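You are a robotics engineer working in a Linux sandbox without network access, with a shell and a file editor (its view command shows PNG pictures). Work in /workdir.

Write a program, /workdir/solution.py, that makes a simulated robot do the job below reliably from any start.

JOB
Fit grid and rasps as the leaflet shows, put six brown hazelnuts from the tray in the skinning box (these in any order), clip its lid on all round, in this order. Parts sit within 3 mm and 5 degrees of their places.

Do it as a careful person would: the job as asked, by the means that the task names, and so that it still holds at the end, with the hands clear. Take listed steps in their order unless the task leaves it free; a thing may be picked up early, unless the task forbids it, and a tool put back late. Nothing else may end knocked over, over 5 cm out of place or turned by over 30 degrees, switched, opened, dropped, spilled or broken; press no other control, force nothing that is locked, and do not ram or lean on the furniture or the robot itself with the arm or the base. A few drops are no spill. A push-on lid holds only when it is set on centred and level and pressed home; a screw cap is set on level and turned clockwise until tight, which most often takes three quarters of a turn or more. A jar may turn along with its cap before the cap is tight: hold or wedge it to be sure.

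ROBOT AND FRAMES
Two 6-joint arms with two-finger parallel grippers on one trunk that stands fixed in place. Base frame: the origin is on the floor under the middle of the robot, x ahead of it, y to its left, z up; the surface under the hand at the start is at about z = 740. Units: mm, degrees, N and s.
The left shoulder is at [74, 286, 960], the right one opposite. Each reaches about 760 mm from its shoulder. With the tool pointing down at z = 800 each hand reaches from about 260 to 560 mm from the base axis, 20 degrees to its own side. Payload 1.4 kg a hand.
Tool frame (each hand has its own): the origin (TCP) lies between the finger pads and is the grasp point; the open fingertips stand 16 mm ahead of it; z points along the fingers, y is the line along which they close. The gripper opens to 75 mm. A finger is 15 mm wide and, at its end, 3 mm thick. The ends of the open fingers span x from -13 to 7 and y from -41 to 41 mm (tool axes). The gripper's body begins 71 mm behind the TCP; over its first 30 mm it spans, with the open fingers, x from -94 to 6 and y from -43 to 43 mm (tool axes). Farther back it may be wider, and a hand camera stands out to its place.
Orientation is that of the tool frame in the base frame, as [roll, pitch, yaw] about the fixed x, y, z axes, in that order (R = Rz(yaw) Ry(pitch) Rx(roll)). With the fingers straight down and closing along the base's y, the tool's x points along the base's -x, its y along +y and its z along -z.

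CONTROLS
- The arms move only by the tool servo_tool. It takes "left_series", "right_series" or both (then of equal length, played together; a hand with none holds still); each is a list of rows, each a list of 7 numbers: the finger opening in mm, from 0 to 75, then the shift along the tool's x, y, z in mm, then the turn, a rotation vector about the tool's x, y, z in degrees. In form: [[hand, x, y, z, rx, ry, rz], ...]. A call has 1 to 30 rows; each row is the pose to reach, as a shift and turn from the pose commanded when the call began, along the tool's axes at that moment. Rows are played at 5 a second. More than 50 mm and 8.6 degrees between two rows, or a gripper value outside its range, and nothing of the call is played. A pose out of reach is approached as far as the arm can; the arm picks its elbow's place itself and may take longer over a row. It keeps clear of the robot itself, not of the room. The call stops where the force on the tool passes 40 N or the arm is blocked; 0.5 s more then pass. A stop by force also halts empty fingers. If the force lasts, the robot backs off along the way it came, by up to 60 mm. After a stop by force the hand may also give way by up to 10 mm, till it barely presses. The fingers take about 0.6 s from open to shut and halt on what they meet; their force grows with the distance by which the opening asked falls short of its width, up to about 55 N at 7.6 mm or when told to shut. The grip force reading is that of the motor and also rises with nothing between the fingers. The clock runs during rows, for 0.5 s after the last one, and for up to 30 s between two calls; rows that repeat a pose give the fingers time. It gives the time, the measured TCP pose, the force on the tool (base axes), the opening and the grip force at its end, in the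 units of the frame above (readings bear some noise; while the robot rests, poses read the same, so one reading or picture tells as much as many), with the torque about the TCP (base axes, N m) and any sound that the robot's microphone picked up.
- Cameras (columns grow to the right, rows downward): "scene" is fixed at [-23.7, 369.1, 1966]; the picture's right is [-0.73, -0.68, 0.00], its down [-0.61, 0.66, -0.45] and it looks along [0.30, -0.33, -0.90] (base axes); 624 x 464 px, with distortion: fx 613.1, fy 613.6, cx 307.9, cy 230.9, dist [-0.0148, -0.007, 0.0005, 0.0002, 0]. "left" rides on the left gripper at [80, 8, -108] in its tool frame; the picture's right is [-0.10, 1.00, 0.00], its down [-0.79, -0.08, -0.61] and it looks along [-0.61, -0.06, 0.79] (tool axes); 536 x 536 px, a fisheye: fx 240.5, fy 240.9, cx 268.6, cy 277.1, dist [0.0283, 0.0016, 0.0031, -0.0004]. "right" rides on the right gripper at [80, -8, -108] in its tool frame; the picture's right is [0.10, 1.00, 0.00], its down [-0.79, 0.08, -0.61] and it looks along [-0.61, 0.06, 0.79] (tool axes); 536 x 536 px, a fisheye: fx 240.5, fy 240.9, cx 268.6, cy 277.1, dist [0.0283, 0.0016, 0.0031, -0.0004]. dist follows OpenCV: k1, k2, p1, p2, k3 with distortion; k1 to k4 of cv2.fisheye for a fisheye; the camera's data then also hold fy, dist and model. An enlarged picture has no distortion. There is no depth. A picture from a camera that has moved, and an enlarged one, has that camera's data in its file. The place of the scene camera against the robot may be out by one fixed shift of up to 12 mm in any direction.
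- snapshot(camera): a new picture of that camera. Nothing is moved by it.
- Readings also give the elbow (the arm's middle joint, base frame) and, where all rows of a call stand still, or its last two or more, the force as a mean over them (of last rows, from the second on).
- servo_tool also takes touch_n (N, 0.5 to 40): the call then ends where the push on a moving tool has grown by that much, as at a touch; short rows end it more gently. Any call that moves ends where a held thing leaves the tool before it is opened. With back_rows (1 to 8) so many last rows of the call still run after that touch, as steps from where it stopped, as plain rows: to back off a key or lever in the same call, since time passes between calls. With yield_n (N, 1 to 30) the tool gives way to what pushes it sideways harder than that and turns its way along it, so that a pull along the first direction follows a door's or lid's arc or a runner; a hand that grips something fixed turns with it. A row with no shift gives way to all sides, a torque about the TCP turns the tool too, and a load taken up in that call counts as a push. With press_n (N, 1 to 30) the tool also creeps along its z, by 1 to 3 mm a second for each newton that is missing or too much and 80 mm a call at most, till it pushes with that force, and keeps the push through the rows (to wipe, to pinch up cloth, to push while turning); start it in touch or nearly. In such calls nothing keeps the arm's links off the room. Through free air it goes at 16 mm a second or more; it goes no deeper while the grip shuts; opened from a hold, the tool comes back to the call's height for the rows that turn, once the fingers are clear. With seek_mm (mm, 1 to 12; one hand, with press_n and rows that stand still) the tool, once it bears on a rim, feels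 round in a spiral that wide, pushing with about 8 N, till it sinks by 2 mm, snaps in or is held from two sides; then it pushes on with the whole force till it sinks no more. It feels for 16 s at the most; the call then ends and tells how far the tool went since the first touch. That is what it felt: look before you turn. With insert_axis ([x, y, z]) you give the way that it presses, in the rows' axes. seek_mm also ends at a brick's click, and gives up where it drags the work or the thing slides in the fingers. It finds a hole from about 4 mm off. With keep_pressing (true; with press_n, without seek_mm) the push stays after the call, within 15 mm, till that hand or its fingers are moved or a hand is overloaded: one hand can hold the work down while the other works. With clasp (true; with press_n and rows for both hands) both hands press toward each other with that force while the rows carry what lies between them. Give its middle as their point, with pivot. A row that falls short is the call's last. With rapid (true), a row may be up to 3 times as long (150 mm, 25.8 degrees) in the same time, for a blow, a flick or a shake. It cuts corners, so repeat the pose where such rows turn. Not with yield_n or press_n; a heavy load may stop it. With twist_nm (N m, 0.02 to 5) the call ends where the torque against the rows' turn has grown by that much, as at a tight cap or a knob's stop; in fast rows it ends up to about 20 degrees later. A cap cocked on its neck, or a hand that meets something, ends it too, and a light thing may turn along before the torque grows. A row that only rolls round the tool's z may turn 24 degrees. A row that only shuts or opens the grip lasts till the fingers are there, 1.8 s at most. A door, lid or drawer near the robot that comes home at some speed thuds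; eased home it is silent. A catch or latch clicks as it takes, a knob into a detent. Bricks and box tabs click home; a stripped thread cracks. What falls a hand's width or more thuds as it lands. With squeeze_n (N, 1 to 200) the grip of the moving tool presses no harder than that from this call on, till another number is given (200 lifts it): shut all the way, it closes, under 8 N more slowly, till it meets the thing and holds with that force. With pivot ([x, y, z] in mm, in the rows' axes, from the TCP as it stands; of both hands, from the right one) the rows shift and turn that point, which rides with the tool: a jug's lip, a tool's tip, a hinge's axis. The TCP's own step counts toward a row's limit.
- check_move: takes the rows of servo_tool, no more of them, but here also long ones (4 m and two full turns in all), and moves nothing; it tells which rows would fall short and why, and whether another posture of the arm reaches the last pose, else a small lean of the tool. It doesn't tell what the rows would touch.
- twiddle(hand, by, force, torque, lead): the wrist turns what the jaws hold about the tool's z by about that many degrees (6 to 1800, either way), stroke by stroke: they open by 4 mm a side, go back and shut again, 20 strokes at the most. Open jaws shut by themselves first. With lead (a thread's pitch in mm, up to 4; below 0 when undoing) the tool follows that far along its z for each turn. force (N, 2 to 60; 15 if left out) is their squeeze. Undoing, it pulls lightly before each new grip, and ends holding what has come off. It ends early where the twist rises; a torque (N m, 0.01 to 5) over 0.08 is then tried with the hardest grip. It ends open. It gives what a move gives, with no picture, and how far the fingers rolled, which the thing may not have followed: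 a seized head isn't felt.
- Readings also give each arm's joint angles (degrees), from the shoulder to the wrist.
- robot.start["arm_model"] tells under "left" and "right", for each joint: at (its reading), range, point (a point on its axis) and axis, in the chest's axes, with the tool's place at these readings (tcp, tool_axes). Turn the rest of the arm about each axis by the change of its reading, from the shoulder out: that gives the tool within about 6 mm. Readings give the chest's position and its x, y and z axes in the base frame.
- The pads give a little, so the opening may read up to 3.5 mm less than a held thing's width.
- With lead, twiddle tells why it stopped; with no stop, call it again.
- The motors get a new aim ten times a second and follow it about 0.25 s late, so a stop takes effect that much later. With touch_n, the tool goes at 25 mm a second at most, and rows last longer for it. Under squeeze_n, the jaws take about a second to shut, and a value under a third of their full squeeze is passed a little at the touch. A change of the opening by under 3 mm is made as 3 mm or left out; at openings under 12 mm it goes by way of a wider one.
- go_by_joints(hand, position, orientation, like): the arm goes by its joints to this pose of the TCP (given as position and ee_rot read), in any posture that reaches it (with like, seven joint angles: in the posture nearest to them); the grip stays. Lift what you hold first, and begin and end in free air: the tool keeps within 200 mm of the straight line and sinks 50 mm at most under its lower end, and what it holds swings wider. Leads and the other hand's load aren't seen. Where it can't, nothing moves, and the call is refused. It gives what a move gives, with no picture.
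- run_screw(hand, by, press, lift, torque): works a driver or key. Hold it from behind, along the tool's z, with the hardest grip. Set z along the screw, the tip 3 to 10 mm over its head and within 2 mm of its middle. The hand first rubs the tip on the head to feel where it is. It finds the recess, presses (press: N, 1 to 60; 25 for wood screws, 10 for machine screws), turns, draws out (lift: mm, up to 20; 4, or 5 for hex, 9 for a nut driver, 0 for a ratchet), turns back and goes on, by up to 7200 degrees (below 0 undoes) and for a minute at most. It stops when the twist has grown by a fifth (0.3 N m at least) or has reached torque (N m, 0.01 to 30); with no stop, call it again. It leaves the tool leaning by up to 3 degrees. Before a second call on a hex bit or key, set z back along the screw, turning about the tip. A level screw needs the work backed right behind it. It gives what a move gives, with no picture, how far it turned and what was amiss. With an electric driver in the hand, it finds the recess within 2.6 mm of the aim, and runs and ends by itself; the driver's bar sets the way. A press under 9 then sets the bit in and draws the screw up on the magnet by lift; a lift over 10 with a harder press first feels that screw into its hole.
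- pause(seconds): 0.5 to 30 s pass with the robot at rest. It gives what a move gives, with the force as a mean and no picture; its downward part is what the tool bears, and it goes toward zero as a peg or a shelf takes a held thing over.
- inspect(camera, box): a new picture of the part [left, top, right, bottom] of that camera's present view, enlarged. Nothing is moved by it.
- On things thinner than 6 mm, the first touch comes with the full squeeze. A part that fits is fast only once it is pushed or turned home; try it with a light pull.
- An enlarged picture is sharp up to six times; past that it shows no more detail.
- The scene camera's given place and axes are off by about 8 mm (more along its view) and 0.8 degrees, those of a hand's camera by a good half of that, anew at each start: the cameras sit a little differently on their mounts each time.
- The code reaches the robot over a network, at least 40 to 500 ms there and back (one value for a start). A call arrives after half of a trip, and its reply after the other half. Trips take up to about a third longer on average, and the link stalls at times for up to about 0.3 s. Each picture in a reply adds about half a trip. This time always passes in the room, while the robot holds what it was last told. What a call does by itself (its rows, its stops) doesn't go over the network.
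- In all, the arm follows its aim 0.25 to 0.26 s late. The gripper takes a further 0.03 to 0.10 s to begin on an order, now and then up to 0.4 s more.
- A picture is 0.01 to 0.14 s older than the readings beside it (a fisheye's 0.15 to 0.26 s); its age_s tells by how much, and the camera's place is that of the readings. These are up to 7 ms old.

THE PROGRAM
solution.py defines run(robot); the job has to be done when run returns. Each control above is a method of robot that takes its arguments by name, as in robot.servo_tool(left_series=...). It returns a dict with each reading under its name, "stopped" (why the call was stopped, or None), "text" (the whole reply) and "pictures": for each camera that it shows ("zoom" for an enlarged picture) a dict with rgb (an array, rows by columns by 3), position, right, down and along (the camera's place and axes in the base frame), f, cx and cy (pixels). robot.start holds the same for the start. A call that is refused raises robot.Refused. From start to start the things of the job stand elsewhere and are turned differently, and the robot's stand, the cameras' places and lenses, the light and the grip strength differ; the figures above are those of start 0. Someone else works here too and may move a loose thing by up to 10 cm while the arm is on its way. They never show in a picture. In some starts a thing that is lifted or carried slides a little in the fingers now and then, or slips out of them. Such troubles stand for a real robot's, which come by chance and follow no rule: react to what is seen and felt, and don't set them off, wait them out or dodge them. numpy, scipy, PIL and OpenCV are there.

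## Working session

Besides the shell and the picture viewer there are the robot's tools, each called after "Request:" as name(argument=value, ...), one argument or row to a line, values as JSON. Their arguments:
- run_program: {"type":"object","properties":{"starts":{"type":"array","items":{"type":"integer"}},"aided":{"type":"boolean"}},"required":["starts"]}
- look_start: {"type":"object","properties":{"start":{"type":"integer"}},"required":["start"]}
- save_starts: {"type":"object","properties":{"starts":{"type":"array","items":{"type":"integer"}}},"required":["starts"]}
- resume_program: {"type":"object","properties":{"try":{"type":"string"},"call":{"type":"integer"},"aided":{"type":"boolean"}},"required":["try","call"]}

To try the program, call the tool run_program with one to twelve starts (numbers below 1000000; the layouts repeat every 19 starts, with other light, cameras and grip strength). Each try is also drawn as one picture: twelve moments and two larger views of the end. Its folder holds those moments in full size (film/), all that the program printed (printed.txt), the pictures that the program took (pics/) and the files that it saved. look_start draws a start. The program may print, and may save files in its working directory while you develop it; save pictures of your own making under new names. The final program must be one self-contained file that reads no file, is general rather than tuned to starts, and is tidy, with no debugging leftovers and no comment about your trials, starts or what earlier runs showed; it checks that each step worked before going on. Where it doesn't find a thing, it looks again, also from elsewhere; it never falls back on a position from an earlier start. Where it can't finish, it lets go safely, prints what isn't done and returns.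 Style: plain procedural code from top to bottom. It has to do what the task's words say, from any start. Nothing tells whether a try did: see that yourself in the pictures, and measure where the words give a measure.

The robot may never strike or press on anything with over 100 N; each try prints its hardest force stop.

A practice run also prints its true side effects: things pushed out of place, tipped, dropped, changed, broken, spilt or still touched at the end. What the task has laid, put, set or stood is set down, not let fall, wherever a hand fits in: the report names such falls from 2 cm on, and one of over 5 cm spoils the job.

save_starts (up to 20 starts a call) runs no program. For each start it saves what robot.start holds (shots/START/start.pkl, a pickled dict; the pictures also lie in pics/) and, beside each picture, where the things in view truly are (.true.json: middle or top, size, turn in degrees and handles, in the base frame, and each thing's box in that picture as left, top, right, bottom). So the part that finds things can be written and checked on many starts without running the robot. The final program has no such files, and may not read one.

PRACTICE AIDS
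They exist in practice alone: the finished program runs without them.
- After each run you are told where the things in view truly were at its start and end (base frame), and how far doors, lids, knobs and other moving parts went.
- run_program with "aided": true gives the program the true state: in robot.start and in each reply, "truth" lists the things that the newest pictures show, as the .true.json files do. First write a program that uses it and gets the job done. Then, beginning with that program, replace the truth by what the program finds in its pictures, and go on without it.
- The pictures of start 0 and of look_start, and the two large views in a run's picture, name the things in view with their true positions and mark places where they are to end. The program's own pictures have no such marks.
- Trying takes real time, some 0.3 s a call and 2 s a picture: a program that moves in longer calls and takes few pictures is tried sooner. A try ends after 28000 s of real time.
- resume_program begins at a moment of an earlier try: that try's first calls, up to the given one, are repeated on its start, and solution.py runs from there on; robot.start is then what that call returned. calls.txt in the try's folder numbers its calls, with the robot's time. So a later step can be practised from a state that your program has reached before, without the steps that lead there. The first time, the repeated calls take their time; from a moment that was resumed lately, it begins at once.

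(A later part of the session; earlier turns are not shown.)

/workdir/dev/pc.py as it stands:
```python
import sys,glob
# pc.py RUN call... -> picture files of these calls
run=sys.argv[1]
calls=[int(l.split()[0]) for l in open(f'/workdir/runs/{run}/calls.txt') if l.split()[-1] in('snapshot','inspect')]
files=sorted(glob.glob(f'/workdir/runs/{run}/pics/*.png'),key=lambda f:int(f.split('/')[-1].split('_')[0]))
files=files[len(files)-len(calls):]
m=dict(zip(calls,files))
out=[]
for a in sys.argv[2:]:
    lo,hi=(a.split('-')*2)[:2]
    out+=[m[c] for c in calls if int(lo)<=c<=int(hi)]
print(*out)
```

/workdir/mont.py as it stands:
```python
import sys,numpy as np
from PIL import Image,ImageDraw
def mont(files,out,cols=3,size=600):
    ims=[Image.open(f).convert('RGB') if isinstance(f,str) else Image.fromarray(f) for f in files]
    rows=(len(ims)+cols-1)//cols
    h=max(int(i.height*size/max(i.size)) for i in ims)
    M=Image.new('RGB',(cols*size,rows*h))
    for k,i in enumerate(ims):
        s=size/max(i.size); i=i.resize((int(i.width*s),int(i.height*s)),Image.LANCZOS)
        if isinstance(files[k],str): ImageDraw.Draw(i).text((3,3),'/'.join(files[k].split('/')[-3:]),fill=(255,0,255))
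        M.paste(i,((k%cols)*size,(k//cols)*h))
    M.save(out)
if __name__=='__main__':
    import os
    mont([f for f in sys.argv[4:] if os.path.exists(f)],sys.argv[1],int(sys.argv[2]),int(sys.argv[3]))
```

Request:
run_program(
  starts=[151,122,123,124,126,127,129],
)

```text
start 151: the program ran to its end; ended at 826 s after 393 calls; force stops 0; side effects: none; picture: runs/052_start151/film.png
truly, at the start (base frame, mm): skinning box middle [554.0, -36.0, 775.0], turned -90.0 degrees; grid middle [407.0, -19.0, 764.0], turned -111.0 degrees; rasp plate middle [571.0, -193.0, 776.0], turned -90.0 degrees; rasp plate middle [630.0, -314.0, 752.0], turned -27.0 degrees; brown hazelnut middle [370.0, -191.0, 749.0], turned 122.0 degrees; skinning box inside top [554.0, -36.0, 755.0], turned -90.0 degrees; brown hazelnut middle [398.0, -255.0, 749.0], turned 125.0 degrees; brown hazelnut middle [368.0, -273.0, 749.0], turned 14.0 degrees; brown hazelnut middle [430.0, -239.0, 749.0], turned -102.0 degrees; brown hazelnut middle [424.0, -276.0, 749.0], turned 149.0 degrees; brown hazelnut middle [400.0, -215.0, 749.0], turned -65.0 degrees; skinning box lid middle [466.0, 176.0, 757.0], turned -157.0 degrees; burnt hazelnut middle [364.0, -232.0, 749.0], turned 177.0 degrees; tray middle [396.0, -236.0, 748.0], turned -91.0 degrees; skinning box right clip middle [371.0, 136.0, 746.0], turned to 0.0 degrees (shut 0.0, open 90.0); burnt hazelnut middle [429.0, -197.0, 749.0], turned -118.0 degrees
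truly, at the end (base frame, mm): skinning box middle [536.0, -31.0, 775.0], turned -90.0 degrees; grid middle [535.0, -32.0, 768.0], turned -90.0 degrees; rasp plate middle [536.0, -90.0, 772.0], turned -90.0 degrees; rasp plate middle [535.0, 28.0, 772.0], turned 90.0 degrees; brown hazelnut middle [561.0, -29.0, 762.0], turned 175.0 degrees; skinning box inside top [536.0, -31.0, 755.0], turned -90.0 degrees; brown hazelnut middle [547.0, -43.0, 763.0], turned -75.0 degrees; brown hazelnut middle [579.0, -49.0, 762.0], turned -123.0 degrees; brown hazelnut middle [578.0, 0.0, 762.0], turned 173.0 degrees; brown hazelnut middle [523.0, -22.0, 762.0], turned 122.0 degrees; brown hazelnut middle [520.0, 4.0, 762.0], turned 96.0 degrees; skinning box lid middle [536.0, -31.0, 822.0], turned 91.0 degrees; burnt hazelnut middle [364.0, -232.0, 749.0], turned 177.0 degrees; tray middle [396.0, -236.0, 748.0], turned -91.0 degrees; burnt hazelnut middle [429.0, -197.0, 749.0], turned -118.0 degrees
truly, parts that move: skinning box right clip turns from 0 (shut) to 90 (open) degrees: 0 at the start, 0 to 90 on the way, 90 at the end; skinning box back clip turns from 0 (shut) to 90 (open) degrees: 0 at the start, 0 to 90 on the way, 90 at the end; skinning box front clip turns from 0 (shut) to 90 (open) degrees: 0 at the start, 0 to 90 on the way, 90 at the end; skinning box left clip turns from 0 (shut) to 90 (open) degrees: 0 at the start, 0 to 90 on the way, 90 at the end

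start 122: the program ran to its end; ended at 715 s after 364 calls; force stops 0; side effects: none; picture: runs/052_start122/film.png
truly, at the start (base frame, mm): skinning box middle [463.0, -83.0, 775.0], turned 74.0 degrees; grid middle [288.0, -99.0, 764.0], turned -105.0 degrees; rasp plate middle [465.0, -223.0, 768.0], turned -81.0 degrees; rasp plate middle [474.0, -330.0, 776.0], turned -88.0 degrees; brown hazelnut middle [270.0, -264.0, 749.0], turned 125.0 degrees; skinning box inside top [463.0, -83.0, 755.0], turned 74.0 degrees; brown hazelnut middle [333.0, -309.0, 749.0], turned -99.0 degrees; brown hazelnut middle [329.0, -346.0, 749.0], turned 152.0 degrees; brown hazelnut middle [302.0, -287.0, 749.0], turned -62.0 degrees; brown hazelnut middle [272.0, -346.0, 749.0], turned 17.0 degrees; brown hazelnut middle [302.0, -327.0, 749.0], turned 129.0 degrees; skinning box lid middle [328.0, 214.0, 757.0], turned -120.0 degrees; burnt hazelnut middle [266.0, -305.0, 749.0], turned -180.0 degrees; tray middle [299.0, -308.0, 748.0], turned -88.0 degrees; burnt hazelnut middle [330.0, -267.0, 749.0], turned -115.0 degrees; skinning box right clip middle [277.0, 124.0, 746.0], turned to 0.0 degrees (shut 0.0, open 90.0)
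truly, at the end (base frame, mm): skinning box middle [444.0, -77.0, 775.0], turned 73.0 degrees; grid middle [443.0, -75.0, 768.0], turned -107.0 degrees; rasp plate middle [461.0, -20.0, 772.0], turned 73.0 degrees; rasp plate middle [426.0, -134.0, 772.0], turned -107.0 degrees; brown hazelnut middle [416.0, -18.0, 762.0], turned -81.0 degrees; skinning box inside top [444.0, -77.0, 755.0], turned 73.0 degrees; brown hazelnut middle [433.0, -136.0, 763.0], turned -165.0 degrees; brown hazelnut middle [480.0, -102.0, 763.0], turned -158.0 degrees; brown hazelnut middle [457.0, -68.0, 763.0], turned 44.0 degrees; brown hazelnut middle [487.0, -84.0, 762.0], turned 66.0 degrees; brown hazelnut middle [451.0, -54.0, 762.0], turned -38.0 degrees; skinning box lid middle [444.0, -77.0, 822.0], turned 74.0 degrees; burnt hazelnut middle [266.0, -305.0, 749.0], turned -180.0 degrees; tray middle [299.0, -308.0, 748.0], turned -88.0 degrees; burnt hazelnut middle [330.0, -267.0, 749.0], turned -115.0 degrees; plate rack middle [474.0, -302.0, 759.0], turned -88.0 degrees
truly, parts that move: skinning box right clip turns from 0 (shut) to 90 (open) degrees: 0 at the start, 0 to 90 on the way, 90 at the end; skinning box back clip turns from 0 (shut) to 90 (open) degrees: 0 at the start, 0 to 90 on the way, 90 at the end; skinning box front clip turns from 0 (shut) to 90 (open) degrees: 0 at the start, 0 to 90 on the way, 90 at the end; skinning box left clip turns from 0 (shut) to 90 (open) degrees: 0 at the start, 0 to 90 on the way, 90 at the end

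start 123: the program ran to its end; ended at 795 s after 373 calls; force stops 0; side effects: none; picture: runs/052_start123/film.png
truly, at the start (base frame, mm): skinning box middle [506.0, -85.0, 775.0], turned -79.0 degrees; grid middle [343.0, -80.0, 764.0], turned -86.0 degrees; rasp plate middle [515.0, -249.0, 776.0], turned -86.0 degrees; rasp plate middle [520.0, -309.0, 776.0], turned -86.0 degrees; brown hazelnut middle [384.0, -347.0, 749.0], turned 149.0 degrees; skinning box inside top [506.0, -85.0, 755.0], turned -79.0 degrees; brown hazelnut middle [390.0, -310.0, 749.0], turned -103.0 degrees; brown hazelnut middle [360.0, -285.0, 749.0], turned -65.0 degrees; brown hazelnut middle [358.0, -325.0, 749.0], turned 125.0 degrees; brown hazelnut middle [327.0, -343.0, 749.0], turned 14.0 degrees; brown hazelnut middle [330.0, -260.0, 749.0], turned 122.0 degrees; skinning box lid middle [409.0, 148.0, 757.0], turned 71.0 degrees; burnt hazelnut middle [324.0, -302.0, 749.0], turned 176.0 degrees; tray middle [356.0, -306.0, 748.0], turned -92.0 degrees; skinning box left clip middle [375.0, 51.0, 746.0], turned to 0.0 degrees (shut 0.0, open 90.0); burnt hazelnut middle [390.0, -267.0, 749.0], turned -118.0 degrees
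truly, at the end (base frame, mm): skinning box middle [472.0, -88.0, 775.0], turned -79.0 degrees; grid middle [471.0, -87.0, 768.0], turned -79.0 degrees; rasp plate middle [461.0, -30.0, 772.0], turned 100.0 degrees; rasp plate middle [483.0, -147.0, 772.0], turned -80.0 degrees; brown hazelnut middle [518.0, -98.0, 762.0], turned -80.0 degrees; skinning box inside top [472.0, -88.0, 755.0], turned -79.0 degrees; brown hazelnut middle [488.0, -77.0, 763.0], turned -107.0 degrees; brown hazelnut middle [514.0, -69.0, 762.0], turned 48.0 degrees; brown hazelnut middle [488.0, -25.0, 764.0], turned 15.0 degrees; brown hazelnut middle [504.0, -24.0, 762.0], turned 143.0 degrees; brown hazelnut middle [504.0, -82.0, 762.0], turned 49.0 degrees; skinning box lid middle [472.0, -88.0, 822.0], turned 100.0 degrees; burnt hazelnut middle [324.0, -302.0, 749.0], turned 176.0 degrees; tray middle [356.0, -306.0, 748.0], turned -92.0 degrees; burnt hazelnut middle [390.0, -267.0, 749.0], turned -118.0 degrees; plate rack middle [517.0, -281.0, 759.0], turned -86.0 degrees
truly, parts that move: skinning box left clip turns from 0 (shut) to 90 (open) degrees: 0 at the start, 0 to 90 on the way, 90 at the end; skinning box back clip turns from 0 (shut) to 90 (open) degrees: 0 at the start, 0 to 90 on the way, 90 at the end; skinning box right clip turns from 0 (shut) to 90 (open) degrees: 0 at the start, 0 to 90 on the way, 90 at the end; skinning box front clip turns from 0 (shut) to 90 (open) degrees: 0 at the start, 0 to 90 on the way, 90 at the end

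start 124: the program ran to its end; ended at 885 s after 423 calls; force stops 0; side effects: none; picture: runs/052_start124/film.png
truly, at the start (base frame, mm): skinning box middle [537.0, 106.0, 775.0], turned -90.0 degrees; grid middle [353.0, 195.0, 764.0], turned 100.0 degrees; rasp plate middle [504.0, -52.0, 776.0], turned 44.0 degrees; rasp plate middle [403.0, 89.0, 768.0], turned 85.0 degrees; brown hazelnut middle [357.0, -65.0, 749.0], turned -68.0 degrees; skinning box inside top [537.0, 106.0, 755.0], turned -90.0 degrees; brown hazelnut middle [377.0, -127.0, 749.0], turned 146.0 degrees; brown hazelnut middle [321.0, -120.0, 749.0], turned 11.0 degrees; brown hazelnut middle [352.0, -104.0, 749.0], turned 122.0 degrees; brown hazelnut middle [328.0, -38.0, 749.0], turned 119.0 degrees; brown hazelnut middle [385.0, -90.0, 749.0], turned -105.0 degrees; skinning box lid middle [390.0, 377.0, 757.0], turned 158.0 degrees; burnt hazelnut middle [319.0, -79.0, 749.0], turned 174.0 degrees; tray middle [351.0, -85.0, 748.0], turned -95.0 degrees; burnt hazelnut middle [387.0, -48.0, 749.0], turned -121.0 degrees; skinning box back clip middle [362.0, 308.0, 746.0], turned to 0.0 degrees (shut 0.0, open 90.0)
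truly, at the end (base frame, mm): skinning box middle [532.0, 104.0, 775.0], turned -89.0 degrees; grid middle [533.0, 104.0, 768.0], turned 90.0 degrees; rasp plate middle [534.0, 45.0, 772.0], turned -89.0 degrees; rasp plate middle [532.0, 164.0, 772.0], turned 91.0 degrees; brown hazelnut middle [576.0, 57.0, 762.0], turned 119.0 degrees; skinning box inside top [532.0, 104.0, 755.0], turned -89.0 degrees; brown hazelnut middle [535.0, 129.0, 762.0], turned 170.0 degrees; brown hazelnut middle [561.0, 108.0, 762.0], turned -57.0 degrees; brown hazelnut middle [539.0, 81.0, 762.0], turned 60.0 degrees; brown hazelnut middle [549.0, 44.0, 763.0], turned -146.0 degrees; skinning box lid middle [532.0, 104.0, 822.0], turned -89.0 degrees; skinning box left clip middle [531.0, 196.0, 800.0], turned to 90.0 degrees (shut 0.0, open 90.0); burnt hazelnut middle [319.0, -79.0, 749.0], turned 174.0 degrees; tray middle [351.0, -85.0, 748.0], turned -95.0 degrees
truly, parts that move: skinning box back clip turns from 0 (shut) to 90 (open) degrees: 0 at the start, 0 to 90 on the way, 90 at the end; skinning box left clip turns from 0 (shut) to 90 (open) degrees: 0 at the start, 0 to 90 on the way, 90 at the end; skinning box right clip turns from 0 (shut) to 90 (open) degrees: 0 at the start, 0 to 90 on the way, 90 at the end; skinning box front clip turns from 0 (shut) to 90 (open) degrees: 0 at the start, 0 to 90 on the way, 90 at the end

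start 126: the program ran to its end; ended at 972 s after 446 calls; force stops 0; side effects: none; picture: runs/052_start126/film.png
truly, at the start (base frame, mm): skinning box middle [572.0, -30.0, 775.0], turned 85.0 degrees; grid middle [417.0, 54.0, 764.0], turned -101.0 degrees; rasp plate middle [607.0, -163.0, 776.0], turned -100.0 degrees; rasp plate middle [640.0, -326.0, 768.0], turned -82.0 degrees; brown hazelnut middle [401.0, -205.0, 749.0], turned -66.0 degrees; skinning box inside top [572.0, -30.0, 755.0], turned 85.0 degrees; brown hazelnut middle [371.0, -179.0, 749.0], turned 122.0 degrees; brown hazelnut middle [424.0, -266.0, 749.0], turned 149.0 degrees; brown hazelnut middle [430.0, -229.0, 749.0], turned -103.0 degrees; brown hazelnut middle [368.0, -262.0, 749.0], turned 14.0 degrees; brown hazelnut middle [398.0, -244.0, 749.0], turned 125.0 degrees; skinning box lid middle [476.0, 251.0, 757.0], turned 116.0 degrees; burnt hazelnut middle [364.0, -221.0, 749.0], turned 176.0 degrees; tray middle [396.0, -225.0, 748.0], turned -92.0 degrees; burnt hazelnut middle [430.0, -187.0, 749.0], turned -119.0 degrees; skinning box right clip middle [431.0, 344.0, 746.0], turned to 0.0 degrees (shut 0.0, open 90.0)
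truly, at the end (base frame, mm): skinning box middle [573.0, -15.0, 775.0], turned 91.0 degrees; grid middle [573.0, -15.0, 768.0], turned -90.0 degrees; rasp plate middle [572.0, 45.0, 772.0], turned 92.0 degrees; rasp plate middle [575.0, -75.0, 772.0], turned -88.0 degrees; brown hazelnut middle [563.0, -74.0, 763.0], turned 162.0 degrees; skinning box inside top [573.0, -15.0, 755.0], turned 91.0 degrees; brown hazelnut middle [561.0, 1.0, 762.0], turned 132.0 degrees; brown hazelnut middle [531.0, -37.0, 763.0], turned 130.0 degrees; brown hazelnut middle [594.0, -12.0, 762.0], turned -131.0 degrees; brown hazelnut middle [571.0, -55.0, 762.0], turned 88.0 degrees; brown hazelnut middle [576.0, -38.0, 762.0], turned 12.0 degrees; skinning box lid middle [573.0, -15.0, 822.0], turned -88.0 degrees; burnt hazelnut middle [364.0, -221.0, 749.0], turned 176.0 degrees; tray middle [396.0, -225.0, 748.0], turned -92.0 degrees; burnt hazelnut middle [430.0, -187.0, 749.0], turned -119.0 degrees
truly, parts that move: skinning box right clip turns from 0 (shut) to 90 (open) degrees: 0 at the start, 0 to 90 on the way, 90 at the end; skinning box back clip turns from 0 (shut) to 90 (open) degrees: 0 at the start, 0 to 90 on the way, 90 at the end; skinning box left clip turns from 0 (shut) to 90 (open) degrees: 0 at the start, 0 to 90 on the way, 90 at the end; skinning box front clip turns from 0 (shut) to 90 (open) degrees: 0 at the start, 0 to 90 on the way, 90 at the end

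start 127: the program ran to its end; ended at 867 s after 380 calls; force stops 0; side effects: none; picture: runs/052_start127/film.png
truly, at the start (base frame, mm): skinning box middle [447.0, 30.0, 775.0], turned -89.0 degrees; grid middle [297.0, 22.0, 764.0], turned 78.0 degrees; rasp plate middle [484.0, -167.0, 776.0], turned -100.0 degrees; rasp plate middle [473.0, -226.0, 776.0], turned -100.0 degrees; brown hazelnut middle [333.0, -191.0, 749.0], turned 40.0 degrees; skinning box inside top [447.0, 30.0, 755.0], turned -89.0 degrees; brown hazelnut middle [251.0, -200.0, 749.0], turned -68.0 degrees; brown hazelnut middle [273.0, -228.0, 749.0], turned 43.0 degrees; brown hazelnut middle [255.0, -257.0, 749.0], turned 67.0 degrees; brown hazelnut middle [312.0, -224.0, 749.0], turned -147.0 degrees; brown hazelnut middle [293.0, -257.0, 749.0], turned 176.0 degrees; skinning box lid middle [419.0, 275.0, 757.0], turned 53.0 degrees; burnt hazelnut middle [335.0, -251.0, 749.0], turned 160.0 degrees; tray middle [291.0, -223.0, 748.0], turned -173.0 degrees; burnt hazelnut middle [291.0, -190.0, 749.0], turned 95.0 degrees; skinning box left clip middle [357.0, 192.0, 746.0], turned to 0.0 degrees (shut 0.0, open 90.0)
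truly, at the end (base frame, mm): skinning box middle [435.0, 34.0, 775.0], turned -91.0 degrees; grid middle [435.0, 34.0, 768.0], turned 91.0 degrees; rasp plate middle [434.0, -26.0, 772.0], turned -91.0 degrees; rasp plate middle [436.0, 94.0, 772.0], turned 89.0 degrees; brown hazelnut middle [476.0, 52.0, 762.0], turned -133.0 degrees; skinning box inside top [435.0, 34.0, 755.0], turned -91.0 degrees; brown hazelnut middle [469.0, 38.0, 762.0], turned 34.0 degrees; brown hazelnut middle [438.0, 18.0, 762.0], turned -27.0 degrees; brown hazelnut middle [398.0, 19.0, 762.0], turned -5.0 degrees; brown hazelnut middle [477.0, 86.0, 762.0], turned 164.0 degrees; brown hazelnut middle [391.0, 34.0, 763.0], turned -81.0 degrees; skinning box lid middle [435.0, 34.0, 822.0], turned -91.0 degrees; burnt hazelnut middle [335.0, -251.0, 749.0], turned 160.0 degrees; tray middle [291.0, -223.0, 748.0], turned -173.0 degrees; burnt hazelnut middle [291.0, -190.0, 749.0], turned 95.0 degrees; plate rack middle [478.0, -199.0, 759.0], turned -100.0 degrees
truly, parts that move: skinning box left clip turns from 0 (shut) to 90 (open) degrees: 0 at the start, 0 to 90 on the way, 90 at the end; skinning box back clip turns from 0 (shut) to 90 (open) degrees: 0 at the start, 0 to 90 on the way, 90 at the end; skinning box front clip turns from 0 (shut) to 90 (open) degrees: 0 at the start, 0 to 90 on the way, 90 at the end; skinning box right clip turns from 0 (shut) to 90 (open) degrees: 0 at the start, 0 to 90 on the way, 90 at the end

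start 129: the program ran to its end; ended at 772 s after 401 calls; force stops 0; side effects: none; picture: runs/052_start129/film.png
truly, at the start (base frame, mm): skinning box middle [549.0, 98.0, 775.0], turned -91.0 degrees; grid middle [537.0, 314.0, 764.0], turned 75.0 degrees; rasp plate middle [529.0, -39.0, 776.0], turned -80.0 degrees; rasp plate middle [555.0, -155.0, 768.0], turned -79.0 degrees; brown hazelnut middle [391.0, -80.0, 749.0], turned -94.0 degrees; skinning box inside top [549.0, 98.0, 755.0], turned -91.0 degrees; brown hazelnut middle [362.0, -101.0, 749.0], turned 134.0 degrees; brown hazelnut middle [390.0, -118.0, 749.0], turned 158.0 degrees; brown hazelnut middle [358.0, -61.0, 749.0], turned -56.0 degrees; brown hazelnut middle [324.0, -41.0, 749.0], turned 131.0 degrees; brown hazelnut middle [334.0, -123.0, 749.0], turned 23.0 degrees; skinning box lid middle [348.0, 344.0, 757.0], turned -123.0 degrees; burnt hazelnut middle [324.0, -83.0, 749.0], turned -175.0 degrees; tray middle [357.0, -82.0, 748.0], turned -83.0 degrees; burnt hazelnut middle [384.0, -39.0, 749.0], turned -110.0 degrees; skinning box right clip middle [291.0, 258.0, 746.0], turned to 0.0 degrees (shut 0.0, open 90.0)
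truly, at the end (base frame, mm): skinning box middle [537.0, 112.0, 775.0], turned -89.0 degrees; grid middle [536.0, 113.0, 768.0], turned 91.0 degrees; rasp plate middle [537.0, 172.0, 772.0], turned 91.0 degrees; rasp plate middle [538.0, 52.0, 772.0], turned -89.0 degrees; brown hazelnut middle [565.0, 52.0, 762.0], turned -140.0 degrees; skinning box inside top [537.0, 112.0, 755.0], turned -89.0 degrees; brown hazelnut middle [562.0, 103.0, 762.0], turned -71.0 degrees; brown hazelnut middle [579.0, 108.0, 762.0], turned 104.0 degrees; brown hazelnut middle [530.0, 157.0, 762.0], turned 166.0 degrees; brown hazelnut middle [560.0, 173.0, 763.0], turned 155.0 degrees; brown hazelnut middle [546.0, 164.0, 762.0], turned 127.0 degrees; skinning box lid middle [537.0, 112.0, 822.0], turned 91.0 degrees; skinning box right clip middle [535.0, 204.0, 800.0], turned to 90.0 degrees (shut 0.0, open 90.0); burnt hazelnut middle [324.0, -83.0, 749.0], turned -175.0 degrees; skinning box back clip middle [475.0, 111.0, 800.0], turned to 90.0 degrees (shut 0.0, open 90.0)
truly, parts that move: skinning box right clip turns from 0 (shut) to 90 (open) degrees: 0 at the start, 0 to 90 on the way, 90 at the end; skinning box back clip turns from 0 (shut) to 90 (open) degrees: 0 at the start, 0 to 90 on the way, 90 at the end; skinning box front clip turns from 0 (shut) to 90 (open) degrees: 0 at the start, 0 to 90 on the way, 90 at the end; skinning box left clip turns from 0 (shut) to 90 (open) degrees: 0 at the start, 0 to 90 on the way, 90 at the end
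```

```bash
cd /workdir; awk '{printf "%s", ($4=="snapshot"?" S"$1:($4=="inspect"?" i"$1:""))}' runs/052_start124/calls.txt | tail -c 330; echo; python3 mont.py v/a.png 6 260 $(python3 dev/pc.py 052_start124 300-345) > /dev/null
```

```text
 i165 i167 S168 i170 S171 i173 S174 i177 S178 i180 S181 i183 S184 i194 i196 i200 i202 S207 i217 i221 i223 S229 i239 i244 i246 S251 i261 i265 i267 S272 i282 i287 i289 S294 i304 i308 i310 S315 i325 i327 i329 i331 i335 i337 i338 i340 i341 i344 i345 i347 i348 i356 i360 i365 i369 i374 i377 i383 i385 i390 i393 i395 i404 i406 i408 i416
```

View /workdir/v/a.png

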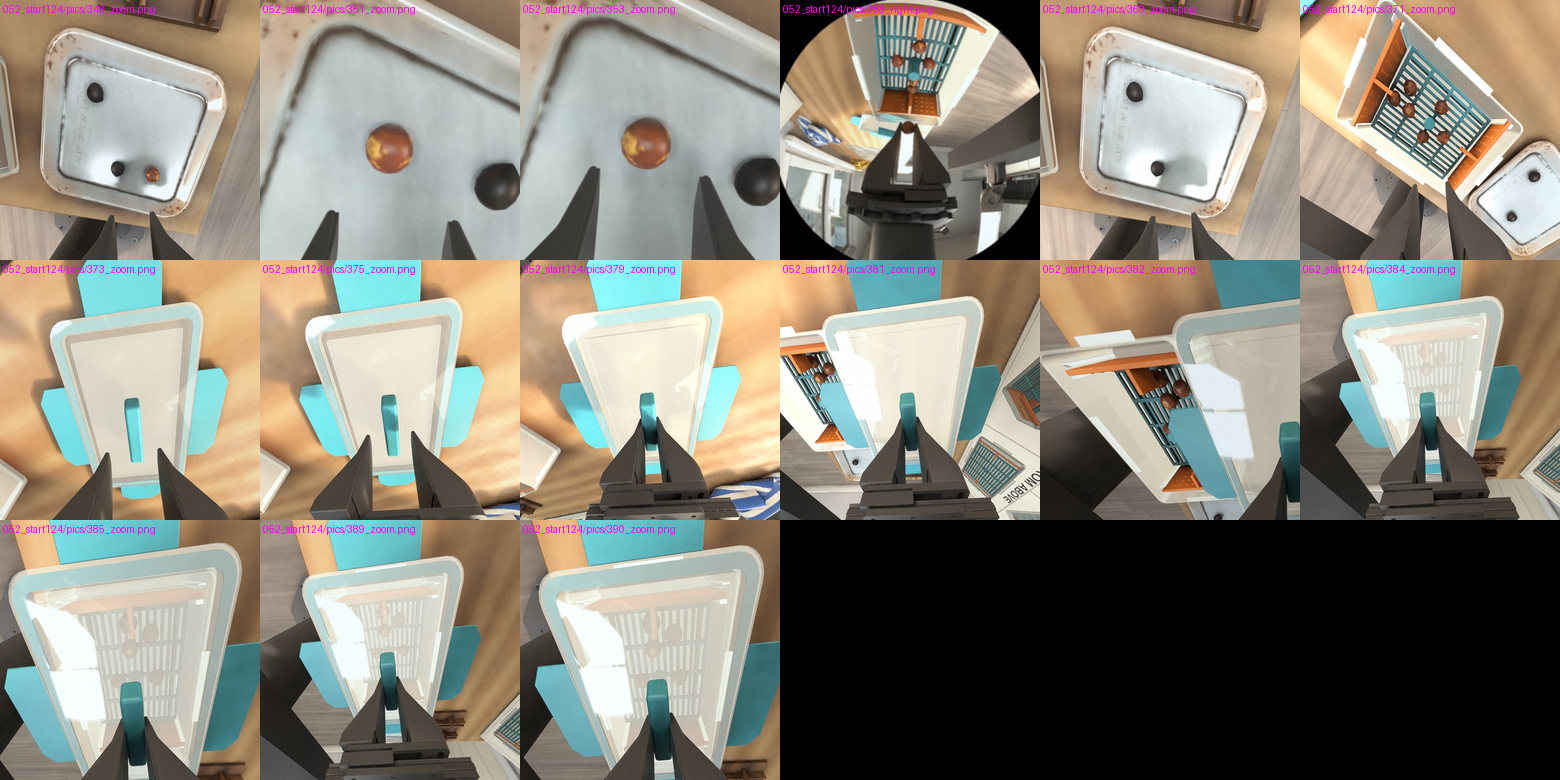

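Request:
run_program(
  starts=[130,133,134,135,155,169,147],
)

```text
start 130: the program ran to its end; ended at 795 s after 379 calls; force stops 0; side effects: none; picture: runs/053_start130/film.png
truly, at the start (base frame, mm): skinning box middle [445.0, 82.0, 775.0], turned -92.0 degrees; grid middle [290.0, 73.0, 764.0], turned -109.0 degrees; rasp plate middle [465.0, -72.0, 776.0], turned -82.0 degrees; rasp plate middle [491.0, -236.0, 768.0], turned 113.0 degrees; brown hazelnut middle [273.0, -166.0, 749.0], turned 18.0 degrees; skinning box inside top [445.0, 82.0, 755.0], turned -92.0 degrees; brown hazelnut middle [330.0, -165.0, 749.0], turned 153.0 degrees; brown hazelnut middle [333.0, -128.0, 749.0], turned -98.0 degrees; brown hazelnut middle [302.0, -106.0, 749.0], turned -61.0 degrees; brown hazelnut middle [302.0, -146.0, 749.0], turned 129.0 degrees; brown hazelnut middle [270.0, -83.0, 749.0], turned 126.0 degrees; skinning box lid middle [437.0, 334.0, 757.0], turned 127.0 degrees; burnt hazelnut middle [266.0, -125.0, 749.0], turned -179.0 degrees; tray middle [299.0, -127.0, 748.0], turned -88.0 degrees; burnt hazelnut middle [329.0, -86.0, 749.0], turned -114.0 degrees; plate rack middle [469.0, -104.0, 759.0], turned -82.0 degrees
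truly, at the end (base frame, mm): skinning box middle [445.0, 69.0, 775.0], turned -91.0 degrees; grid middle [445.0, 69.0, 768.0], turned -92.0 degrees; rasp plate middle [446.0, 129.0, 772.0], turned 89.0 degrees; rasp plate middle [444.0, 9.0, 772.0], turned -91.0 degrees; brown hazelnut middle [447.0, 114.0, 762.0], turned -4.0 degrees; skinning box inside top [445.0, 69.0, 755.0], turned -91.0 degrees; brown hazelnut middle [447.0, 44.0, 763.0], turned -13.0 degrees; brown hazelnut middle [462.0, 94.0, 762.0], turned -94.0 degrees; brown hazelnut middle [423.0, 104.0, 762.0], turned -99.0 degrees; brown hazelnut middle [402.0, 71.0, 762.0], turned -79.0 degrees; brown hazelnut middle [425.0, 79.0, 762.0], turned 49.0 degrees; skinning box lid middle [445.0, 69.0, 822.0], turned 89.0 degrees; skinning box right clip middle [447.0, 162.0, 800.0], turned to 90.0 degrees (shut 0.0, open 90.0); burnt hazelnut middle [266.0, -125.0, 749.0], turned -179.0 degrees; tray middle [299.0, -127.0, 748.0], turned -88.0 degrees; tea towel middle [655.0, 429.0, 760.0], its own corners [[669.0, 283.0, 741.0], [717.0, 420.0, 741.0], [602.0, 541.0, 741.0], [605.0, 439.0, 764.0]], 21% lying open
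truly, parts that move: skinning box back clip turns from 0 (shut) to 90 (open) degrees: 0 at the start, 0 to 90 on the way, 90 at the end; skinning box left clip turns from 0 (shut) to 90 (open) degrees: 0 at the start, 0 to 90 on the way, 90 at the end; skinning box right clip turns from 0 (shut) to 90 (open) degrees: 0 at the start, 0 to 90 on the way, 90 at the end; skinning box front clip turns from 0 (shut) to 90 (open) degrees: 0 at the start, 0 to 90 on the way, 90 at the end

start 133: the program ran to its end; ended at 839 s after 376 calls; force stops 0; side effects: none; picture: runs/053_start133/film.png
truly, at the start (base frame, mm): skinning box middle [437.0, 41.0, 775.0], turned -90.0 degrees; grid middle [281.0, 40.0, 764.0], turned -85.0 degrees; rasp plate middle [491.0, -122.0, 776.0], turned -110.0 degrees; rasp plate middle [471.0, -179.0, 776.0], turned -110.0 degrees; brown hazelnut middle [352.0, -242.0, 749.0], turned 151.0 degrees; skinning box inside top [437.0, 41.0, 755.0], turned -90.0 degrees; brown hazelnut middle [295.0, -240.0, 749.0], turned 16.0 degrees; brown hazelnut middle [356.0, -205.0, 749.0], turned -100.0 degrees; brown hazelnut middle [325.0, -222.0, 749.0], turned 127.0 degrees; brown hazelnut middle [326.0, -182.0, 749.0], turned -63.0 degrees; brown hazelnut middle [295.0, -158.0, 749.0], turned 124.0 degrees; skinning box lid middle [464.0, 268.0, 757.0], turned -174.0 degrees; tray middle [322.0, -203.0, 748.0], turned -90.0 degrees; burnt hazelnut middle [290.0, -200.0, 749.0], turned 179.0 degrees; burnt hazelnut middle [354.0, -163.0, 749.0], turned -116.0 degrees; plate rack middle [481.0, -153.0, 759.0], turned -110.0 degrees
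truly, at the end (base frame, mm): skinning box middle [435.0, 40.0, 775.0], turned -91.0 degrees; grid middle [435.0, 40.0, 768.0], turned -90.0 degrees; rasp plate middle [433.0, -20.0, 772.0], turned -91.0 degrees; rasp plate middle [437.0, 99.0, 772.0], turned 89.0 degrees; brown hazelnut middle [441.0, 83.0, 762.0], turned -41.0 degrees; skinning box inside top [435.0, 40.0, 755.0], turned -91.0 degrees; brown hazelnut middle [458.0, 39.0, 762.0], turned -76.0 degrees; brown hazelnut middle [431.0, 10.0, 762.0], turned -111.0 degrees; brown hazelnut middle [409.0, 50.0, 762.0], turned 133.0 degrees; brown hazelnut middle [446.0, 9.0, 762.0], turned 111.0 degrees; brown hazelnut middle [425.0, 75.0, 762.0], turned 42.0 degrees; skinning box lid middle [435.0, 40.0, 822.0], turned 89.0 degrees; burnt hazelnut middle [290.0, -200.0, 749.0], turned 179.0 degrees; tray middle [322.0, -203.0, 748.0], turned -90.0 degrees; burnt hazelnut middle [354.0, -163.0, 749.0], turned -116.0 degrees; skinning box right clip middle [437.0, 132.0, 800.0], turned to 90.0 degrees (shut 0.0, open 90.0)
truly, parts that move: skinning box right clip turns from 0 (shut) to 90 (open) degrees: 0 at the start, 0 to 90 on the way, 90 at the end; skinning box back clip turns from 0 (shut) to 90 (open) degrees: 0 at the start, 0 to 90 on the way, 90 at the end; skinning box front clip turns from 0 (shut) to 90 (open) degrees: 0 at the start, 0 to 90 on the way, 90 at the end; skinning box left clip turns from 0 (shut) to 90 (open) degrees: 0 at the start, 0 to 90 on the way, 90 at the end

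start 134: the program ran to its end; ended at 790 s after 380 calls; force stops 0; side effects: none; picture: runs/053_start134/film.png
truly, at the start (base frame, mm): skinning box middle [485.0, 71.0, 775.0], turned -88.0 degrees; grid middle [297.0, 96.0, 764.0], turned -172.0 degrees; rasp plate middle [482.0, -102.0, 776.0], turned -90.0 degrees; rasp plate middle [482.0, -162.0, 776.0], turned -90.0 degrees; brown hazelnut middle [306.0, -121.0, 749.0], turned -59.0 degrees; skinning box inside top [485.0, 71.0, 755.0], turned -88.0 degrees; brown hazelnut middle [280.0, -182.0, 749.0], turned 20.0 degrees; brown hazelnut middle [309.0, -161.0, 749.0], turned 132.0 degrees; brown hazelnut middle [337.0, -179.0, 749.0], turned 155.0 degrees; brown hazelnut middle [339.0, -141.0, 749.0], turned -96.0 degrees; brown hazelnut middle [274.0, -99.0, 749.0], turned 128.0 degrees; skinning box lid middle [389.0, 319.0, 757.0], turned 118.0 degrees; burnt hazelnut middle [272.0, -141.0, 749.0], turned -177.0 degrees; tray middle [304.0, -142.0, 748.0], turned -85.0 degrees; burnt hazelnut middle [333.0, -100.0, 749.0], turned -112.0 degrees; skinning box back clip middle [325.0, 284.0, 746.0], turned to 0.0 degrees (shut 0.0, open 90.0)
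truly, at the end (base frame, mm): skinning box middle [470.0, 71.0, 775.0], turned -89.0 degrees; grid middle [471.0, 71.0, 768.0], turned -88.0 degrees; rasp plate middle [470.0, 131.0, 772.0], turned 91.0 degrees; rasp plate middle [471.0, 11.0, 772.0], turned -89.0 degrees; brown hazelnut middle [469.0, 29.0, 762.0], turned -164.0 degrees; skinning box inside top [470.0, 71.0, 755.0], turned -89.0 degrees; brown hazelnut middle [471.0, 96.0, 762.0], turned -154.0 degrees; brown hazelnut middle [441.0, 68.0, 762.0], turned -28.0 degrees; brown hazelnut middle [454.0, 54.0, 763.0], turned 139.0 degrees; brown hazelnut middle [501.0, 69.0, 762.0], turned -42.0 degrees; brown hazelnut middle [492.0, 28.0, 762.0], turned -174.0 degrees; skinning box lid middle [470.0, 71.0, 822.0], turned -89.0 degrees; burnt hazelnut middle [272.0, -141.0, 749.0], turned -177.0 degrees; tray middle [304.0, -142.0, 748.0], turned -85.0 degrees; skinning box left clip middle [468.0, 163.0, 800.0], turned to 90.0 degrees (shut 0.0, open 90.0); burnt hazelnut middle [333.0, -100.0, 749.0], turned -112.0 degrees
truly, parts that move: skinning box back clip turns from 0 (shut) to 90 (open) degrees: 0 at the start, 0 to 90 on the way, 90 at the end; skinning box left clip turns from 0 (shut) to 90 (open) degrees: 0 at the start, 0 to 90 on the way, 90 at the end; skinning box front clip turns from 0 (shut) to 90 (open) degrees: 0 at the start, 0 to 90 on the way, 90 at the end; skinning box right clip turns from 0 (shut) to 90 (open) degrees: 0 at the start, 0 to 90 on the way, 90 at the end

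start 135: the program ran to its end; ended at 774 s after 385 calls; force stops 0; side effects: none; picture: runs/053_start135/film.png
truly, at the start (base frame, mm): skinning box middle [503.0, 54.0, 775.0], turned 77.0 degrees; grid middle [330.0, 64.0, 764.0], turned -102.0 degrees; rasp plate middle [532.0, -182.0, 776.0], turned -88.0 degrees; rasp plate middle [555.0, -237.0, 776.0], turned 79.0 degrees; brown hazelnut middle [387.0, -189.0, 749.0], turned -103.0 degrees; skinning box inside top [503.0, 54.0, 755.0], turned 77.0 degrees; brown hazelnut middle [381.0, -226.0, 749.0], turned 149.0 degrees; brown hazelnut middle [325.0, -222.0, 749.0], turned 14.0 degrees; brown hazelnut middle [358.0, -165.0, 749.0], turned -66.0 degrees; brown hazelnut middle [356.0, -204.0, 749.0], turned 125.0 degrees; brown hazelnut middle [328.0, -139.0, 749.0], turned 122.0 degrees; skinning box lid middle [398.0, 302.0, 757.0], turned 111.0 degrees; burnt hazelnut middle [321.0, -181.0, 749.0], turned 176.0 degrees; tray middle [353.0, -185.0, 748.0], turned -92.0 degrees; burnt hazelnut middle [387.0, -147.0, 749.0], turned -119.0 degrees; skinning box left clip middle [435.0, 206.0, 746.0], turned to 0.0 degrees (shut 0.0, open 90.0)
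truly, at the end (base frame, mm): skinning box middle [485.0, 51.0, 775.0], turned 77.0 degrees; grid middle [483.0, 50.0, 768.0], turned -103.0 degrees; rasp plate middle [470.0, -7.0, 772.0], turned -103.0 degrees; rasp plate middle [498.0, 109.0, 772.0], turned 77.0 degrees; brown hazelnut middle [511.0, 104.0, 762.0], turned -77.0 degrees; brown hazelnut middle [497.0, 98.0, 762.0], turned -46.0 degrees; brown hazelnut middle [479.0, 21.0, 762.0], turned 151.0 degrees; brown hazelnut middle [495.0, 70.0, 762.0], turned -177.0 degrees; brown hazelnut middle [476.0, 64.0, 762.0], turned 119.0 degrees; brown hazelnut middle [531.0, 57.0, 763.0], turned -72.0 degrees; skinning box lid middle [485.0, 51.0, 822.0], turned 77.0 degrees; burnt hazelnut middle [321.0, -181.0, 749.0], turned 176.0 degrees; tray middle [353.0, -185.0, 748.0], turned -92.0 degrees; burnt hazelnut middle [387.0, -147.0, 749.0], turned -119.0 degrees; plate rack middle [533.0, -214.0, 759.0], turned -88.0 degrees; skinning box right clip middle [505.0, 141.0, 800.0], turned to 90.0 degrees (shut 0.0, open 90.0)
truly, parts that move: skinning box left clip turns from 0 (shut) to 90 (open) degrees: 0 at the start, 0 to 90 on the way, 90 at the end; skinning box back clip turns from 0 (shut) to 90 (open) degrees: 0 at the start, 0 to 90 on the way, 90 at the end; skinning box front clip turns from 0 (shut) to 90 (open) degrees: 0 at the start, 0 to 90 on the way, 90 at the end; skinning box right clip turns from 0 (shut) to 90 (open) degrees: 0 at the start, 0 to 90 on the way, 90 at the end

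start 155: the program ran to its end; ended at 907 s after 487 calls; force stops 0; side effects: none; picture: runs/053_start155/film.png
truly, at the start (base frame, mm): skinning box middle [578.0, -32.0, 775.0], turned -82.0 degrees; grid middle [415.0, 7.0, 764.0], turned 3.0 degrees; rasp plate middle [643.0, -199.0, 768.0], turned 2.0 degrees; rasp plate middle [622.0, -336.0, 749.0], turned 119.0 degrees; brown hazelnut middle [428.0, -211.0, 749.0], turned -44.0 degrees; skinning box inside top [578.0, -32.0, 755.0], turned -82.0 degrees; brown hazelnut middle [358.0, -178.0, 749.0], turned 92.0 degrees; brown hazelnut middle [385.0, -155.0, 749.0], turned -41.0 degrees; brown hazelnut middle [411.0, -130.0, 749.0], turned -152.0 degrees; brown hazelnut middle [355.0, -141.0, 749.0], turned -17.0 degrees; brown hazelnut middle [393.0, -194.0, 749.0], turned 129.0 degrees; skinning box lid middle [528.0, 199.0, 757.0], turned -119.0 degrees; burnt hazelnut middle [369.0, -219.0, 749.0], turned 76.0 degrees; tray middle [392.0, -173.0, 748.0], turned 103.0 degrees; burnt hazelnut middle [424.0, -169.0, 749.0], turned 11.0 degrees; skinning box right clip middle [479.0, 108.0, 746.0], turned to 0.0 degrees (shut 0.0, open 90.0)
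truly, at the end (base frame, mm): skinning box middle [573.0, -20.0, 775.0], turned -83.0 degrees; grid middle [573.0, -20.0, 768.0], turned -82.0 degrees; rasp plate middle [567.0, 39.0, 772.0], turned 97.0 degrees; rasp plate middle [580.0, -80.0, 772.0], turned -83.0 degrees; brown hazelnut middle [606.0, 0.0, 762.0], turned -162.0 degrees; skinning box inside top [573.0, -20.0, 755.0], turned -83.0 degrees; brown hazelnut middle [617.0, -13.0, 762.0], turned -2.0 degrees; brown hazelnut middle [622.0, -58.0, 762.0], turned -67.0 degrees; brown hazelnut middle [586.0, -6.0, 762.0], turned 53.0 degrees; brown hazelnut middle [616.0, -31.0, 762.0], turned 153.0 degrees; brown hazelnut middle [592.0, -23.0, 763.0], turned 94.0 degrees; skinning box lid middle [573.0, -20.0, 822.0], turned 97.0 degrees; burnt hazelnut middle [369.0, -219.0, 749.0], turned 76.0 degrees; tray middle [392.0, -173.0, 748.0], turned 103.0 degrees; burnt hazelnut middle [424.0, -169.0, 749.0], turned 11.0 degrees
truly, parts that move: skinning box right clip turns from 0 (shut) to 90 (open) degrees: 0 at the start, 0 to 90 on the way, 90 at the end; skinning box front clip turns from 0 (shut) to 90 (open) degrees: 0 at the start, 0 to 90 on the way, 90 at the end; skinning box left clip turns from 0 (shut) to 90 (open) degrees: 0 at the start, 0 to 90 on the way, 90 at the end; skinning box back clip turns from 0 (shut) to 90 (open) degrees: 0 at the start, 0 to 90 on the way, 90 at the end
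Setback: the arm was stopped

start 169: the program ran to its end; ended at 893 s after 388 calls; force stops 0; side effects: none; picture: runs/053_start169/film.png
truly, at the start (base frame, mm): skinning box middle [525.0, -15.0, 775.0], turned -86.0 degrees; grid middle [376.0, -75.0, 764.0], turned -177.0 degrees; rasp plate middle [583.0, -194.0, 776.0], turned -85.0 degrees; rasp plate middle [584.0, -236.0, 776.0], turned 100.0 degrees; brown hazelnut middle [430.0, -224.0, 749.0], turned -62.0 degrees; skinning box inside top [525.0, -15.0, 755.0], turned -86.0 degrees; brown hazelnut middle [457.0, -284.0, 749.0], turned 152.0 degrees; brown hazelnut middle [400.0, -283.0, 749.0], turned 17.0 degrees; brown hazelnut middle [430.0, -264.0, 749.0], turned 128.0 degrees; brown hazelnut middle [399.0, -201.0, 749.0], turned 125.0 degrees; brown hazelnut middle [461.0, -247.0, 749.0], turned -99.0 degrees; skinning box lid middle [485.0, 242.0, 757.0], turned 113.0 degrees; burnt hazelnut middle [394.0, -243.0, 749.0], turned 180.0 degrees; tray middle [427.0, -245.0, 748.0], turned -89.0 degrees; burnt hazelnut middle [458.0, -204.0, 749.0], turned -115.0 degrees; skinning box back clip middle [417.0, 213.0, 746.0], turned to 0.0 degrees (shut 0.0, open 90.0)
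truly, at the end (base frame, mm): skinning box middle [528.0, -7.0, 775.0], turned -86.0 degrees; grid middle [527.0, -8.0, 768.0], turned 94.0 degrees; rasp plate middle [532.0, -66.0, 772.0], turned -86.0 degrees; rasp plate middle [523.0, 53.0, 772.0], turned 94.0 degrees; brown hazelnut middle [522.0, 8.0, 763.0], turned 13.0 degrees; skinning box inside top [528.0, -7.0, 755.0], turned -86.0 degrees; brown hazelnut middle [525.0, 38.0, 762.0], turned -3.0 degrees; brown hazelnut middle [525.0, -25.0, 762.0], turned -121.0 degrees; brown hazelnut middle [553.0, -3.0, 762.0], turned 154.0 degrees; brown hazelnut middle [508.0, -7.0, 762.0], turned 31.0 degrees; brown hazelnut middle [528.0, 23.0, 762.0], turned 9.0 degrees; skinning box lid middle [528.0, -7.0, 822.0], turned 94.0 degrees; burnt hazelnut middle [394.0, -243.0, 749.0], turned 180.0 degrees; tray middle [427.0, -245.0, 748.0], turned -89.0 degrees; burnt hazelnut middle [458.0, -204.0, 749.0], turned -115.0 degrees
truly, parts that move: skinning box back clip turns from 0 (shut) to 90 (open) degrees: 0 at the start, 0 to 90 on the way, 90 at the end; skinning box left clip turns from 0 (shut) to 90 (open) degrees: 0 at the start, 0 to 90 on the way, 90 at the end; skinning box right clip turns from 0 (shut) to 90 (open) degrees: 0 at the start, 0 to 90 on the way, 90 at the end; skinning box front clip turns from 0 (shut) to 90 (open) degrees: 0 at the start, 0 to 90 on the way, 90 at the end

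start 147: the program ran to its end; ended at 816 s after 390 calls; force stops 0; side effects: none; picture: runs/053_start147/film.png
truly, at the start (base frame, mm): skinning box middle [487.0, 125.0, 775.0], turned -98.0 degrees; grid middle [326.0, 177.0, 764.0], turned -165.0 degrees; rasp plate middle [536.0, -44.0, 776.0], turned -89.0 degrees; rasp plate middle [526.0, -172.0, 768.0], turned 74.0 degrees; brown hazelnut middle [380.0, -125.0, 749.0], turned 151.0 degrees; skinning box inside top [487.0, 125.0, 755.0], turned -98.0 degrees; brown hazelnut middle [354.0, -65.0, 749.0], turned -63.0 degrees; brown hazelnut middle [323.0, -123.0, 749.0], turned 16.0 degrees; brown hazelnut middle [323.0, -41.0, 749.0], turned 124.0 degrees; brown hazelnut middle [384.0, -88.0, 749.0], turned -100.0 degrees; brown hazelnut middle [353.0, -104.0, 749.0], turned 127.0 degrees; skinning box lid middle [456.0, 370.0, 757.0], turned 158.0 degrees; burnt hazelnut middle [318.0, -82.0, 749.0], turned 179.0 degrees; tray middle [350.0, -86.0, 748.0], turned -90.0 degrees; burnt hazelnut middle [382.0, -45.0, 749.0], turned -116.0 degrees; plate rack middle [536.0, -76.0, 759.0], turned -89.0 degrees
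truly, at the end (base frame, mm): skinning box middle [458.0, 129.0, 775.0], turned -96.0 degrees; grid middle [457.0, 129.0, 768.0], turned 84.0 degrees; rasp plate middle [451.0, 70.0, 772.0], turned -96.0 degrees; rasp plate middle [464.0, 188.0, 772.0], turned 84.0 degrees; brown hazelnut middle [492.0, 182.0, 762.0], turned -55.0 degrees; skinning box inside top [458.0, 129.0, 755.0], turned -96.0 degrees; brown hazelnut middle [492.0, 69.0, 762.0], turned -158.0 degrees; brown hazelnut middle [505.0, 155.0, 763.0], turned -115.0 degrees; brown hazelnut middle [501.0, 138.0, 762.0], turned -148.0 degrees; brown hazelnut middle [499.0, 120.0, 762.0], turned -126.0 degrees; brown hazelnut middle [507.0, 182.0, 762.0], turned 121.0 degrees; skinning box lid middle [458.0, 129.0, 822.0], turned 84.0 degrees; skinning box right clip middle [468.0, 221.0, 800.0], turned to 90.0 degrees (shut 0.0, open 90.0); skinning box back clip middle [396.0, 136.0, 800.0], turned to 90.0 degrees (shut 0.0, open 90.0)
truly, parts that move: skinning box back clip turns from 0 (shut) to 90 (open) degrees: 0 at the start, 0 to 90 on the way, 90 at the end; skinning box right clip turns from 0 (shut) to 90 (open) degrees: 0 at the start, 0 to 90 on the way, 90 at the end; skinning box left clip turns from 0 (shut) to 90 (open) degrees: 0 at the start, 0 to 90 on the way, 90 at the end; skinning box front clip turns from 0 (shut) to 90 (open) degrees: 0 at the start, 0 to 90 on the way, 90 at the end
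```

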